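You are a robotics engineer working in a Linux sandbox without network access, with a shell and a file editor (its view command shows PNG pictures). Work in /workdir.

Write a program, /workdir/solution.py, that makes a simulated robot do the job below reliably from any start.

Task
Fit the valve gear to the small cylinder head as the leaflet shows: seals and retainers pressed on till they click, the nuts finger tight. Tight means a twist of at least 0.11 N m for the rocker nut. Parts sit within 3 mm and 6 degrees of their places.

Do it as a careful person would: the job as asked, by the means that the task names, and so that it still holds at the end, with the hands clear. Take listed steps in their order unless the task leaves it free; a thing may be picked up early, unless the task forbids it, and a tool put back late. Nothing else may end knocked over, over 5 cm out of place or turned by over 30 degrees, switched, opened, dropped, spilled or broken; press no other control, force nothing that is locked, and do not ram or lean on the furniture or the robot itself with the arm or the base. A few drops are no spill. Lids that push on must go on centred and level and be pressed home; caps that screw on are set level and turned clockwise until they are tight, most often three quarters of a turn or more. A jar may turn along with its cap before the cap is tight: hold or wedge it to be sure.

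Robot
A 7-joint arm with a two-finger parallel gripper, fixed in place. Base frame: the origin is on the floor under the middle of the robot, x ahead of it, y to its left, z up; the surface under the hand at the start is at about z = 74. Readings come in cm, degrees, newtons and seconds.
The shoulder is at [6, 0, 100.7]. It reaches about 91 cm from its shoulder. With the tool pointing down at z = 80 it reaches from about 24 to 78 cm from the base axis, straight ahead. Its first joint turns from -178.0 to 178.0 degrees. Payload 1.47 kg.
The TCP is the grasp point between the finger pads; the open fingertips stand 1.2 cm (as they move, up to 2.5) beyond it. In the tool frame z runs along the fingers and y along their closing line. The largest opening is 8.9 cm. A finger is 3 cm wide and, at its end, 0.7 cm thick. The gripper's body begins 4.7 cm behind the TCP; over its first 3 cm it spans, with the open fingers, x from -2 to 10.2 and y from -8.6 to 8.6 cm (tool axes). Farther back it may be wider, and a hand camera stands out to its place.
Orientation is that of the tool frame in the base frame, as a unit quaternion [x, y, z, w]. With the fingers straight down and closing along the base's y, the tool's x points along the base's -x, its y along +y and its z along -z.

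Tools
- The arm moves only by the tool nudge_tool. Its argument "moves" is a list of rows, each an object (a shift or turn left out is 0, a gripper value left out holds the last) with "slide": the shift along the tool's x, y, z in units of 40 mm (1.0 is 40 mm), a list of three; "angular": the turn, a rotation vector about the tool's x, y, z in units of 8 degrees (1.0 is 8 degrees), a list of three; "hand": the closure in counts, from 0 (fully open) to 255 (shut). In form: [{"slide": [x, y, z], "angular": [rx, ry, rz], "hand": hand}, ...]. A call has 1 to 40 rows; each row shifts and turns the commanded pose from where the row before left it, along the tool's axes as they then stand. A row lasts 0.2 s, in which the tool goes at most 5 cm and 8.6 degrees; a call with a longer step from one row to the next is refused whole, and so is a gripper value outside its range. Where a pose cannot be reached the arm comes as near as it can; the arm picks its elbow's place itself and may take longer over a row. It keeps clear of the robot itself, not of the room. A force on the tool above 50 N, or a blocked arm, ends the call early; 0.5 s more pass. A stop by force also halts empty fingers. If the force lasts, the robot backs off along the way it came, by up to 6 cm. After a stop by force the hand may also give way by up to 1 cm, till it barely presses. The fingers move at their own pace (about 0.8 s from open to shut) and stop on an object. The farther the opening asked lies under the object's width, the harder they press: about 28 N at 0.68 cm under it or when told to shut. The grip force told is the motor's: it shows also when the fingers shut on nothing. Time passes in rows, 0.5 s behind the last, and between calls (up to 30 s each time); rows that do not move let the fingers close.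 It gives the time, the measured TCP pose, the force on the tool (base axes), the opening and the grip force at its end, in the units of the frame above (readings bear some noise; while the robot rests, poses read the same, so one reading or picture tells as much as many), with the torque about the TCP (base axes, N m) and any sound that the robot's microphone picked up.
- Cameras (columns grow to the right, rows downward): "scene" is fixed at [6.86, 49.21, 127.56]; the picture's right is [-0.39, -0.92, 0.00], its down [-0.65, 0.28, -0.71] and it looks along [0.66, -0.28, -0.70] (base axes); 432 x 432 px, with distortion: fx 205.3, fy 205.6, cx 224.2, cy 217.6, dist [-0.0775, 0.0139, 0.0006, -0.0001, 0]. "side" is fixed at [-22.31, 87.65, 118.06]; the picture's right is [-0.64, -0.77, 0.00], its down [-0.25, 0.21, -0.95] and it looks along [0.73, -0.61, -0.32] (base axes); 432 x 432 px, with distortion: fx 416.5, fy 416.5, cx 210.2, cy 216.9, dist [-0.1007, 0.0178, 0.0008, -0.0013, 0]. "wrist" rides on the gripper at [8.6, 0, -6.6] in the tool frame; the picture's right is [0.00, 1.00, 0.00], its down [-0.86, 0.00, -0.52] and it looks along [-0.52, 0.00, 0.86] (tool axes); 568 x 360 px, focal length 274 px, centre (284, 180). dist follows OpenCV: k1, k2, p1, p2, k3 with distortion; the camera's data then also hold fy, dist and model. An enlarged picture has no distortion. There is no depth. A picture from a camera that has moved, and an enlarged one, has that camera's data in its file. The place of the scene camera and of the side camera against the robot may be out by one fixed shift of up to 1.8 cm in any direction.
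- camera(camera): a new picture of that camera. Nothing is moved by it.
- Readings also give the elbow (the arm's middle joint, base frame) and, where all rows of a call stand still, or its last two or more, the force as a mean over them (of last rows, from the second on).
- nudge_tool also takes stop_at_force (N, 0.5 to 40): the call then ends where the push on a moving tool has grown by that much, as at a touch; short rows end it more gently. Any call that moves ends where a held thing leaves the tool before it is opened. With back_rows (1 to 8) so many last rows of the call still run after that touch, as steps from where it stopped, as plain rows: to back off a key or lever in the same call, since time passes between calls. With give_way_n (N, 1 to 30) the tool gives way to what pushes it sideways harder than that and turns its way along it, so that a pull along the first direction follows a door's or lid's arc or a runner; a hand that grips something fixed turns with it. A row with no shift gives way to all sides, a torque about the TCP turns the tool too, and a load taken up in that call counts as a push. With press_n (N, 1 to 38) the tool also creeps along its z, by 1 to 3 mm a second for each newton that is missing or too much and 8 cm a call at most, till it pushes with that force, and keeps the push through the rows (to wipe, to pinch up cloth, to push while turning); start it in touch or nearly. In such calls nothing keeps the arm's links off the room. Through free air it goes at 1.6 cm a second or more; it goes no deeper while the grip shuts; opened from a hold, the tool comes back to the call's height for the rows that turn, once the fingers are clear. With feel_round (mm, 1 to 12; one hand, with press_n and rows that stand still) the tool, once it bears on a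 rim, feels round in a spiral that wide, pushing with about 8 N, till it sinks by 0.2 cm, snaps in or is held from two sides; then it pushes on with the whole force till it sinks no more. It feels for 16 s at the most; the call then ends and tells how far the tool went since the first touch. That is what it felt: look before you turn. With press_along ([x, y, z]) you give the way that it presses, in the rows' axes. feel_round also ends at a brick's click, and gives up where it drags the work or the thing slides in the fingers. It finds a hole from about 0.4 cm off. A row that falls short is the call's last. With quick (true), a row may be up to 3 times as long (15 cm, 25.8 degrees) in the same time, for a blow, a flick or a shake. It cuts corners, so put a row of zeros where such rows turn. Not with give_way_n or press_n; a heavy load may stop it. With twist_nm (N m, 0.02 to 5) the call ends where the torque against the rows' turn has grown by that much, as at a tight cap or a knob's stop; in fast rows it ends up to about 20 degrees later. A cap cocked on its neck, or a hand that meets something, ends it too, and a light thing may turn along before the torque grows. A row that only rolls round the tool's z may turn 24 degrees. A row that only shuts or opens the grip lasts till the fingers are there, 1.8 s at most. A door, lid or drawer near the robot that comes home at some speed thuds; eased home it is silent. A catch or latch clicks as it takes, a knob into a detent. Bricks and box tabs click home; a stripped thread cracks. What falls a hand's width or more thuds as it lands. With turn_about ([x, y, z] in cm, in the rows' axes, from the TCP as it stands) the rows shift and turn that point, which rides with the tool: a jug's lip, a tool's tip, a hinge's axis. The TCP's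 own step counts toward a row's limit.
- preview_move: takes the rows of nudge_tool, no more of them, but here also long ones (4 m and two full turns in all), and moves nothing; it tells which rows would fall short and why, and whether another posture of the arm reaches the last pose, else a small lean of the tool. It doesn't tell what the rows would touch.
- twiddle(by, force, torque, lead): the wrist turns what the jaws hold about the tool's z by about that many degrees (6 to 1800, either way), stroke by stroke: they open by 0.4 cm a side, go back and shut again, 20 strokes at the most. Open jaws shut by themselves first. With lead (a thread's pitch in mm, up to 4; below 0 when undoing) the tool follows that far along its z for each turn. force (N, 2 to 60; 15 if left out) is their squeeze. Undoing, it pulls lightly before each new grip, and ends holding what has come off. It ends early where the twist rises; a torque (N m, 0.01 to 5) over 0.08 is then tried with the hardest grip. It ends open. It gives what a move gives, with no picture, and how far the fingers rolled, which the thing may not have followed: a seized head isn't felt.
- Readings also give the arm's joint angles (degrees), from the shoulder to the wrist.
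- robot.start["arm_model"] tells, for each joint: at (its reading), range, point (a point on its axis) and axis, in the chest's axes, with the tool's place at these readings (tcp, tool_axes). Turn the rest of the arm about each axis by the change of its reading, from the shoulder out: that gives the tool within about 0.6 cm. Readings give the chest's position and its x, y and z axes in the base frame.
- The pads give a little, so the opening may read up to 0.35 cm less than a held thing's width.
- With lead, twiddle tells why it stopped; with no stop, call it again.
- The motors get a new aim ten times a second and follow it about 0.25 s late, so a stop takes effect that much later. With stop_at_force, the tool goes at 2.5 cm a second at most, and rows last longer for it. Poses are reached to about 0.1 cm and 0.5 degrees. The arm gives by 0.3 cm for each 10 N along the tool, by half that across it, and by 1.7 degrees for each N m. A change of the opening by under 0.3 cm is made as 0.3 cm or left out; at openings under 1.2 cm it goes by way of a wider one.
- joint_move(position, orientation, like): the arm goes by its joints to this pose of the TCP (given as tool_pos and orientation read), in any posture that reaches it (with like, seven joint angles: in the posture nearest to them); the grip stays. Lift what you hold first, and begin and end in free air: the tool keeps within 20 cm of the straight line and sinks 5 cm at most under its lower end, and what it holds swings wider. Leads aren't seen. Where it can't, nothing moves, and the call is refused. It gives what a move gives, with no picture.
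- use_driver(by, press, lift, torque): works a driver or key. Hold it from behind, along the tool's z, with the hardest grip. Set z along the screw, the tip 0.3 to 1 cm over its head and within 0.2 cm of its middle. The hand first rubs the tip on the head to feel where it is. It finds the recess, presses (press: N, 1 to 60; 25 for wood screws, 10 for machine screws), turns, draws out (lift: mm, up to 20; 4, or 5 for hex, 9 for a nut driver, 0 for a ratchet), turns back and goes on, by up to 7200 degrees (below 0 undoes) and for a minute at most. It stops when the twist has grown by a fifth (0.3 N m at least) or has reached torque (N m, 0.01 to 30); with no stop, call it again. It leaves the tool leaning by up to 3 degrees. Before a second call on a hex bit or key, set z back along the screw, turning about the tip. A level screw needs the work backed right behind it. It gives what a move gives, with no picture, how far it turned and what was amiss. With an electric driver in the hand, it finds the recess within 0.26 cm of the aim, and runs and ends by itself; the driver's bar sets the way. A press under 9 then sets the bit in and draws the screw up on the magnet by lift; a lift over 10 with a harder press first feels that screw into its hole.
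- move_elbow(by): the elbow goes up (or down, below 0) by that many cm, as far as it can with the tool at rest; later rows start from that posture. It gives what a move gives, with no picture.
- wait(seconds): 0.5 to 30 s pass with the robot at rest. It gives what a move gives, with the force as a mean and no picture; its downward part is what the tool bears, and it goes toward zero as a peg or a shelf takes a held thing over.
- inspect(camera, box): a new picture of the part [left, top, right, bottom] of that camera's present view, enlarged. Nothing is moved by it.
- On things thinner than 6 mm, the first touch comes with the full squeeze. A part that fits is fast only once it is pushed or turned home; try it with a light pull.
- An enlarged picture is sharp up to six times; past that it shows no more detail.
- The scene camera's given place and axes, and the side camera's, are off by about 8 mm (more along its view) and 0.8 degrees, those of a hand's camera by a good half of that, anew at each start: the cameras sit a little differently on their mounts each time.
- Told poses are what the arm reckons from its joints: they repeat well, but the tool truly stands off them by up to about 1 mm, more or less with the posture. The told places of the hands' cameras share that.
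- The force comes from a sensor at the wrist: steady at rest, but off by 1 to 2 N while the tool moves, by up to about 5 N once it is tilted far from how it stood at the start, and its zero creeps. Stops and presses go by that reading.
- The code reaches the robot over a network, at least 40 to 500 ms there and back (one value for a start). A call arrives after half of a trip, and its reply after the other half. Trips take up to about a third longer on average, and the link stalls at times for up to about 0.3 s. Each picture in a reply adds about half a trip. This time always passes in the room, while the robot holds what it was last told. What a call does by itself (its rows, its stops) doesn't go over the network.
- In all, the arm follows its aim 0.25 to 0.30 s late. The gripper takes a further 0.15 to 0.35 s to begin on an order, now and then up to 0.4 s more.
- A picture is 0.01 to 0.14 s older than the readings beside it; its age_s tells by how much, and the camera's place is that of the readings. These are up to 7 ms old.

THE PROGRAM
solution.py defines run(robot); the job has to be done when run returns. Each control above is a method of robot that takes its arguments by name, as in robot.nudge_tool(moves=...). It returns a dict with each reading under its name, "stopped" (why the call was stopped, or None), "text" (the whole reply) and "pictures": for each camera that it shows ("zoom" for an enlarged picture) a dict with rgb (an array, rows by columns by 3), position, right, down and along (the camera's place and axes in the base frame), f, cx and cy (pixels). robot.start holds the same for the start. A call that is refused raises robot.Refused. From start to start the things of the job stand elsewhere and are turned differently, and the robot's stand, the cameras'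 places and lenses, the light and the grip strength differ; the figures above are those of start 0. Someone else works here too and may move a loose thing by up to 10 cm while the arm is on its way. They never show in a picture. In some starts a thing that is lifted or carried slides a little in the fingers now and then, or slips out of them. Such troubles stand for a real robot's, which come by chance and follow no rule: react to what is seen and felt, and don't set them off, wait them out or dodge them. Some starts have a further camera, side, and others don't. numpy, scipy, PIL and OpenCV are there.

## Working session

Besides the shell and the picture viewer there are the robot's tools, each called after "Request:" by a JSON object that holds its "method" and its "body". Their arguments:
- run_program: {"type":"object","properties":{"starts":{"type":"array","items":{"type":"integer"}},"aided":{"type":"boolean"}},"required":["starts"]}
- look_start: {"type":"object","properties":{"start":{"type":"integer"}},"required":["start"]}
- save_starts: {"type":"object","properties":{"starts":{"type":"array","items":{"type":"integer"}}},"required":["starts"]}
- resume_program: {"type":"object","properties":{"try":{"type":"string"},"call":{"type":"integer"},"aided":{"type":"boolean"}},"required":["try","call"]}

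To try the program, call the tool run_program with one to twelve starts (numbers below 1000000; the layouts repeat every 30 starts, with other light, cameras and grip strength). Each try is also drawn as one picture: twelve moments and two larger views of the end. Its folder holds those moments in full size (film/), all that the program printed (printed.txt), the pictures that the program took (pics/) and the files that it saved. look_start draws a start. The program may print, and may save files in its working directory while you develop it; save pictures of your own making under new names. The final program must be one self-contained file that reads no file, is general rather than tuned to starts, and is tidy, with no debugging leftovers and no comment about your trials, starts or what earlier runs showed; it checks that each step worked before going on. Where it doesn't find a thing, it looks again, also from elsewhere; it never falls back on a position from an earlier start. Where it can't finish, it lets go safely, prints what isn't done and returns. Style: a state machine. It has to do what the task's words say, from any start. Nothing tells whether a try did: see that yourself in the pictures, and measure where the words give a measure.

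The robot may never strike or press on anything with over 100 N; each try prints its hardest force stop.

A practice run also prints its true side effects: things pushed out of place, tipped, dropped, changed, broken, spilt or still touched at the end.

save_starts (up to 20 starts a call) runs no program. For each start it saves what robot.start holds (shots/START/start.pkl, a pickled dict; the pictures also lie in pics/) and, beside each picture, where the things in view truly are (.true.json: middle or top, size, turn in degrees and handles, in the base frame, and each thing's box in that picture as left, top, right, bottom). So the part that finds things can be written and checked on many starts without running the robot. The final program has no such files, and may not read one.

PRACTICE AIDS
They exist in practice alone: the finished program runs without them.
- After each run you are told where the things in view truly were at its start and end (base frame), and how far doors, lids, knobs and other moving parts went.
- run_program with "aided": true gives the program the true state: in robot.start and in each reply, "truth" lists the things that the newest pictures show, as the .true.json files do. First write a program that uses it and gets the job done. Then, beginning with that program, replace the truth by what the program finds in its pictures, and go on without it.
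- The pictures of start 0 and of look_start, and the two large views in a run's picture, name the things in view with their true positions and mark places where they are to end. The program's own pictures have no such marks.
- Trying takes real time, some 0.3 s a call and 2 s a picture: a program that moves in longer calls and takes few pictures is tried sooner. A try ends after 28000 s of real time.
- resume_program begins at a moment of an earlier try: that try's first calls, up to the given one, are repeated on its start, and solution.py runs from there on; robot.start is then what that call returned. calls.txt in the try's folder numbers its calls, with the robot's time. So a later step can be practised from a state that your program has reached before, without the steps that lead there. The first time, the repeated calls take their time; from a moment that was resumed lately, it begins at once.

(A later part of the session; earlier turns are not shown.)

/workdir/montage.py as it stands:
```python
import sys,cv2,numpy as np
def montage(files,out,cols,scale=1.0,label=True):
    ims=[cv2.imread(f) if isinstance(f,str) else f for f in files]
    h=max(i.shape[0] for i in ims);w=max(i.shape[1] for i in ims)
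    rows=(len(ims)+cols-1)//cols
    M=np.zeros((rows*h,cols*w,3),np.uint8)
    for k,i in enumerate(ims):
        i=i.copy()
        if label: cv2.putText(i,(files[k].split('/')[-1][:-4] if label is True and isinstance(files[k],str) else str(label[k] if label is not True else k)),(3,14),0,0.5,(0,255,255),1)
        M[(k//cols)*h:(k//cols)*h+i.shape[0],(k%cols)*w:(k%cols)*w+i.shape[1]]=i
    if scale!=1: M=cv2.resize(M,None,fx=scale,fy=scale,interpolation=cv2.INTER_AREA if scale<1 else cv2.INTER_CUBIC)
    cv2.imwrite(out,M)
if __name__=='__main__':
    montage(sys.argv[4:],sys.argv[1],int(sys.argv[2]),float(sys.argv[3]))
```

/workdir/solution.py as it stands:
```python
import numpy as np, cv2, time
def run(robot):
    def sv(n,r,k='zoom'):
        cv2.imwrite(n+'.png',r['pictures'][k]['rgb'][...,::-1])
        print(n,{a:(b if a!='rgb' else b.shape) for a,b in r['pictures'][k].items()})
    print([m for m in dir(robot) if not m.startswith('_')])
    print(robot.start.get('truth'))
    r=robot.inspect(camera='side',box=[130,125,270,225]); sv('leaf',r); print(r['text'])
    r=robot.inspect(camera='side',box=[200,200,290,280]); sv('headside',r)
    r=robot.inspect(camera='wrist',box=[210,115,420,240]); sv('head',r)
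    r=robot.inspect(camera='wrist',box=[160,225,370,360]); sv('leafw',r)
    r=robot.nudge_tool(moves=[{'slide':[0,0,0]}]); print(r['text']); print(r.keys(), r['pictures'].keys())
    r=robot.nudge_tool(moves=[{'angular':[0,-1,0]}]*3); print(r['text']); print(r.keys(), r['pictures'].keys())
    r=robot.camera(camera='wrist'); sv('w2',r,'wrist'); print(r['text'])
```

View /workdir/v/a.png

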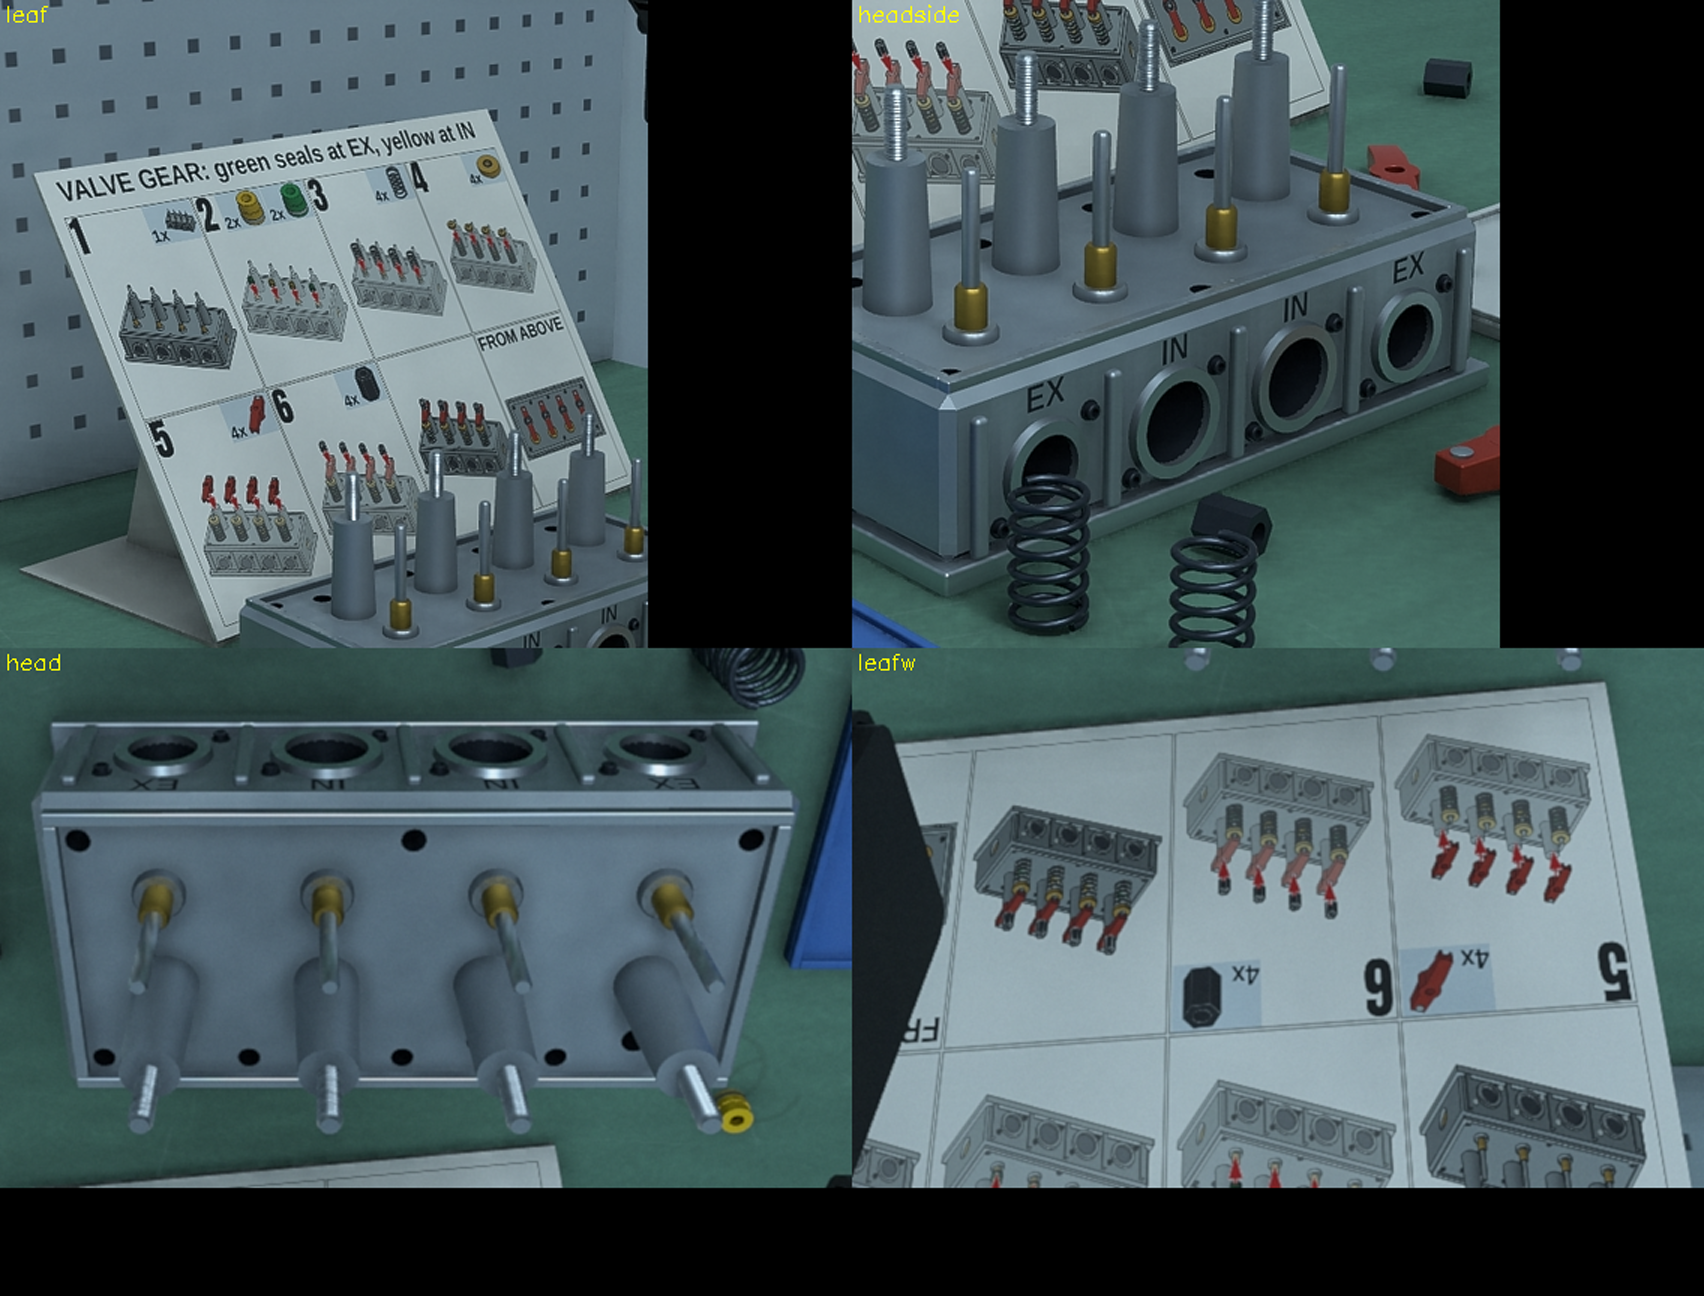

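```bash
cd /workdir; cat > devlib.py <<'E'
import numpy as np, cv2, time, json, pickle
from scipy.spatial.transform import Rotation as Rot
def pose(r):
    return np.array(r['tool_pos'],float), Rot.from_quat(r['orientation']).as_matrix()
def down(yaw,pitch=0):
    # tool z down; camera side (tool +x) points along yaw+180
    R0=np.array([[-1,0,0],[0,1,0],[0,0,-1.]])
    return Rot.from_euler('z',yaw,degrees=True).as_matrix()@R0@Rot.from_euler('y',pitch,degrees=True).as_matrix()
def rows_to(p0,R0,p1,R1,step=4.0,astep=8.0):
    rv=Rot.from_matrix(R0.T@R1).as_rotvec()
    n=int(max(1,np.ceil(np.linalg.norm(p1-p0)/step),np.ceil(np.degrees(np.linalg.norm(rv))/astep)))
    rows=[];R=R0
    for i in range(n):
        rows.append({'slide':list(R.T@(p1-p0)/n/4.0),'angular':list(np.degrees(rv)/n/8.0)})
        R=R@Rot.from_rotvec(rv/n).as_matrix()
    return rows
class Dev:
    def __init__(s,robot):
        s.r=robot; s.last=robot.start; s.n=0
    def nudge(s,rows,**k):
        for i in range(0,len(rows),40):
            s.last=s.r.nudge_tool(moves=rows[i:i+40],**k)
            if s.last['stopped']: print('STOPPED',s.last['stopped']); break
        return s.last
    def go(s,p,R=None,step=4.0,astep=8.0,**k):
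        p0,R0=pose(s.last)
        if R is None: R=R0
        r=s.nudge(rows_to(p0,R0,np.array(p,float),R,step,astep),**k)
        p1,R1=pose(r)
        print('go',np.round(p,2),'err',np.round(p1-p,2),np.round(np.degrees(Rot.from_matrix(R1@R.T).as_rotvec()),2),'F',r['ft_force'],'w',r['width'],'t',r['time'])
        return r
    def hand(s,h):
        r=s.nudge([{'hand':h}]); print('hand',h,r['width'],r['gripper_force'],r['ft_force']); return r
    def cam(s,name,c='wrist'):
        r=s.r.camera(camera=c); s.save(name,r,c); return r
    def save(s,name,r,c):
        cv2.imwrite(name+'.png',r['pictures'][c]['rgb'][...,::-1])
        d=dict(r['pictures'][c]); d['tool']=pose(s.last); d['truth']=r.get('truth'); d['width']=s.last['width']
        pickle.dump(d,open(name+'.pkl','wb'))
    def zoom(s,name,box,c='wrist'):
        r=s.r.inspect(camera=c,box=[float(b) for b in box]); s.save(name,r,'zoom'); return r
    def zoom_at(s,name,P,half,c='wrist'):
        if c=='wrist':
            p,R=pose(s.last)
            o=p+R@np.array([8.57,0,-6.71]); ri=R@np.array([0,1.,0]); dn=R@np.array([-.8553,0,-.5182]); al=R@np.array([-.5182,0,.8553]); f=s.r.start['pictures']['wrist']['f']; cx,cy=284,180; asp=568/360
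        else:
            q=s.r.start['pictures'][c]; o,ri,dn,al,f,cx,cy=[q[k] for k in('position','right','down','along','f','cx','cy')]; asp=1
        d=np.array(P)-o; z=d@al; u=cx+f*(d@ri)/z; v=cy+f*(d@dn)/z; h=f*half/z
        W,H=(568,360) if c=='wrist' else (432,432)
        return s.zoom(name,[max(0,u-h*asp),max(0,v-h),min(W,u+h*asp),min(H,v+h)],c)
    def lookat(s,P,dist,yaw,pitch=0,up=0.0):
        R=down(yaw,pitch)
        al=R@np.array([-.5182,0,.8553]); dn=R@np.array([-.8553,0,-.5182])
        d=al-up*dn; d/=np.linalg.norm(d)
        o=np.array(P)-d*dist
        return s.go(o-R@np.array([8.57,0,-6.71]),R)
E
cat > exp.py <<'E'
def run(robot):
    d=Dev(robot)
    d.lookat([72,12,86],40,0,-15,0.2)
    d.cam('a0')
    for i,(u,v) in enumerate([(190,90),(290,90),(380,90),(190,160),(290,160),(380,160)]):
        d.zoom(f'l{i}',[u-70,v-44,u+70,v+44])
    T=robot.start['truth']
    d.go([36,16,105],down(0))
    for i in (3,5,7,8,9,10,6):
        t=T[i]
        P=np.array(t['centre'])
        yaw=np.degrees(np.arctan2(P[1],P[0]-6))
        d.lookat(P,26,yaw,0,0.1)
        d.cam(f'c{i}')
        d.zoom_at(f'p{i}',P,3 if 'arm' not in t['name'] else 4)
        d.zoom_at(f'q{i}',P,4.5,'side')
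E
cat devlib.py exp.py > solution.py
```

```text
(no output)
```

Request:
{"method": "run_program", "body": {"starts": [0], "aided": true}}

```text
start 0: the program ran to its end; ended at 44 s after 37 calls; force stops 0; side effects: none; picture: runs/005_start0/film.png
truly, at the start (base frame, cm): checking spring middle [45.9, 65.3, 76.2], turned 179.0 degrees; rocker arm middle [40.7, -17.3, 75.6], turned -63.0 degrees; checking spring middle [59.3, 45.5, 76.2], turned 45.0 degrees; rocker arm middle [59.6, -6.0, 74.8], turned 48.0 degrees; checking spring middle [34.4, 30.5, 76.2], turned 127.0 degrees; rocker arm middle [37.5, 11.8, 74.8], turned -8.0 degrees; checking spring middle [40.4, 31.5, 76.2], turned 177.0 degrees; rocker arm middle [37.9, -8.7, 75.6], turned 17.0 degrees; stem seal middle [31.7, 51.6, 74.7], turned -170.0 degrees; spring retainer middle [45.0, 56.1, 75.8], turned -90.0 degrees; rocker nut middle [47.1, -24.1, 74.8], turned -164.0 degrees; stem seal middle [60.6, 60.9, 74.7], turned -39.0 degrees; spring retainer middle [45.0, 50.7, 75.8], turned -90.0 degrees; rocker nut middle [67.9, -19.4, 74.8], turned 107.0 degrees; stem seal middle [62.4, 35.9, 74.7], turned 154.0 degrees; spring retainer middle [45.0, 45.3, 75.8], turned -90.0 degrees
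truly, at the end (base frame, cm): checking spring middle [45.9, 65.3, 76.2], turned 179.0 degrees; rocker arm middle [40.7, -17.3, 75.6], turned -63.0 degrees; checking spring middle [59.3, 45.5, 76.2], turned 45.0 degrees; rocker arm middle [59.6, -6.0, 74.8], turned 48.0 degrees; checking spring middle [34.4, 30.5, 76.2], turned 127.0 degrees; rocker arm middle [37.5, 11.8, 74.8], turned -8.0 degrees; checking spring middle [40.4, 31.5, 76.2], turned 177.0 degrees; rocker arm middle [37.9, -8.7, 75.6], turned 17.0 degrees; stem seal middle [31.7, 51.6, 74.7], turned -170.0 degrees; spring retainer middle [45.0, 56.1, 75.8], turned -90.0 degrees; rocker nut middle [47.1, -24.1, 74.8], turned -164.0 degrees; stem seal middle [60.6, 60.9, 74.7], turned -39.0 degrees; spring retainer middle [45.0, 50.7, 75.8], turned -90.0 degrees; rocker nut middle [67.9, -19.4, 74.8], turned 107.0 degrees; stem seal middle [62.4, 35.9, 74.7], turned 154.0 degrees; spring retainer middle [45.0, 45.3, 75.8], turned -90.0 degrees
go [ 59.13  12.   114.54] err [-0.02  0.07 -0.01] [-0.14 -0.06  0.21] F [-0.1, 0.1, 0.1] w 8.88 t 2.7
go [ 36  16 105] err [0.13 0.05 0.1 ] [ 0.   -0.11 -0.23] F [-0.2, -0.1, -0.4] w 8.88 t 9.3
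go [56.99 -5.71 91.56] err [-0.09  0.06 -0.24] [0.03 0.46 0.31] F [0.0, -0.2, -0.2] w 8.88 t 12.7
go [35.04 10.88 91.56] err [0.04 0.07 0.01] [ 0.08 -0.45 -0.25] F [-0.1, 0.1, -0.2] w 8.88 t 16.5
go [35.37 -8.01 92.36] err [ 0.08 -0.04 -0.04] [0.14 0.21 0.31] F [0.0, 0.2, -0.1] w 8.88 t 20.7
go [30.53 49.25 91.46] err [ 0.28  0.05 -0.15] [-0.06  0.1  -0.44] F [0.0, 0.0, -0.3] w 8.88 t 27.2
go [43.5  53.95 92.56] err [-0.1   0.01  0.05] [0.26 0.   0.24] F [-0.2, 0.4, 0.2] w 8.88 t 30.3
go [ 44.84 -22.77  91.56] err [-0.15 -0.03  0.37] [-0.34 -0.38  0.12] F [0.1, 0.3, -0.4] w 8.88 t 36.9
go [38.47 29.73 92.96] err [ 0.32 -0.06  0.13] [-0.19  0.17 -0.39] F [0.0, -0.1, 0.0] w 8.88 t 42.3
```

```bash
cd /workdir; R=runs/005_start0; python3 -c "
import cv2
from montage import montage
montage([cv2.imread('$R/%s.png'%n)[::-1,::-1].copy() for n in 'l5 l4 l3 l2 l1 l0 a0'.split()],'v/a.png',3)
"; python3 montage.py v/b.png 4 0.85 $R/p{3,5,7,8,9,10,6}.png $R/c10.png $R/q{3,5,7,8,9,10,6}.png
```

```text
(no output)
```

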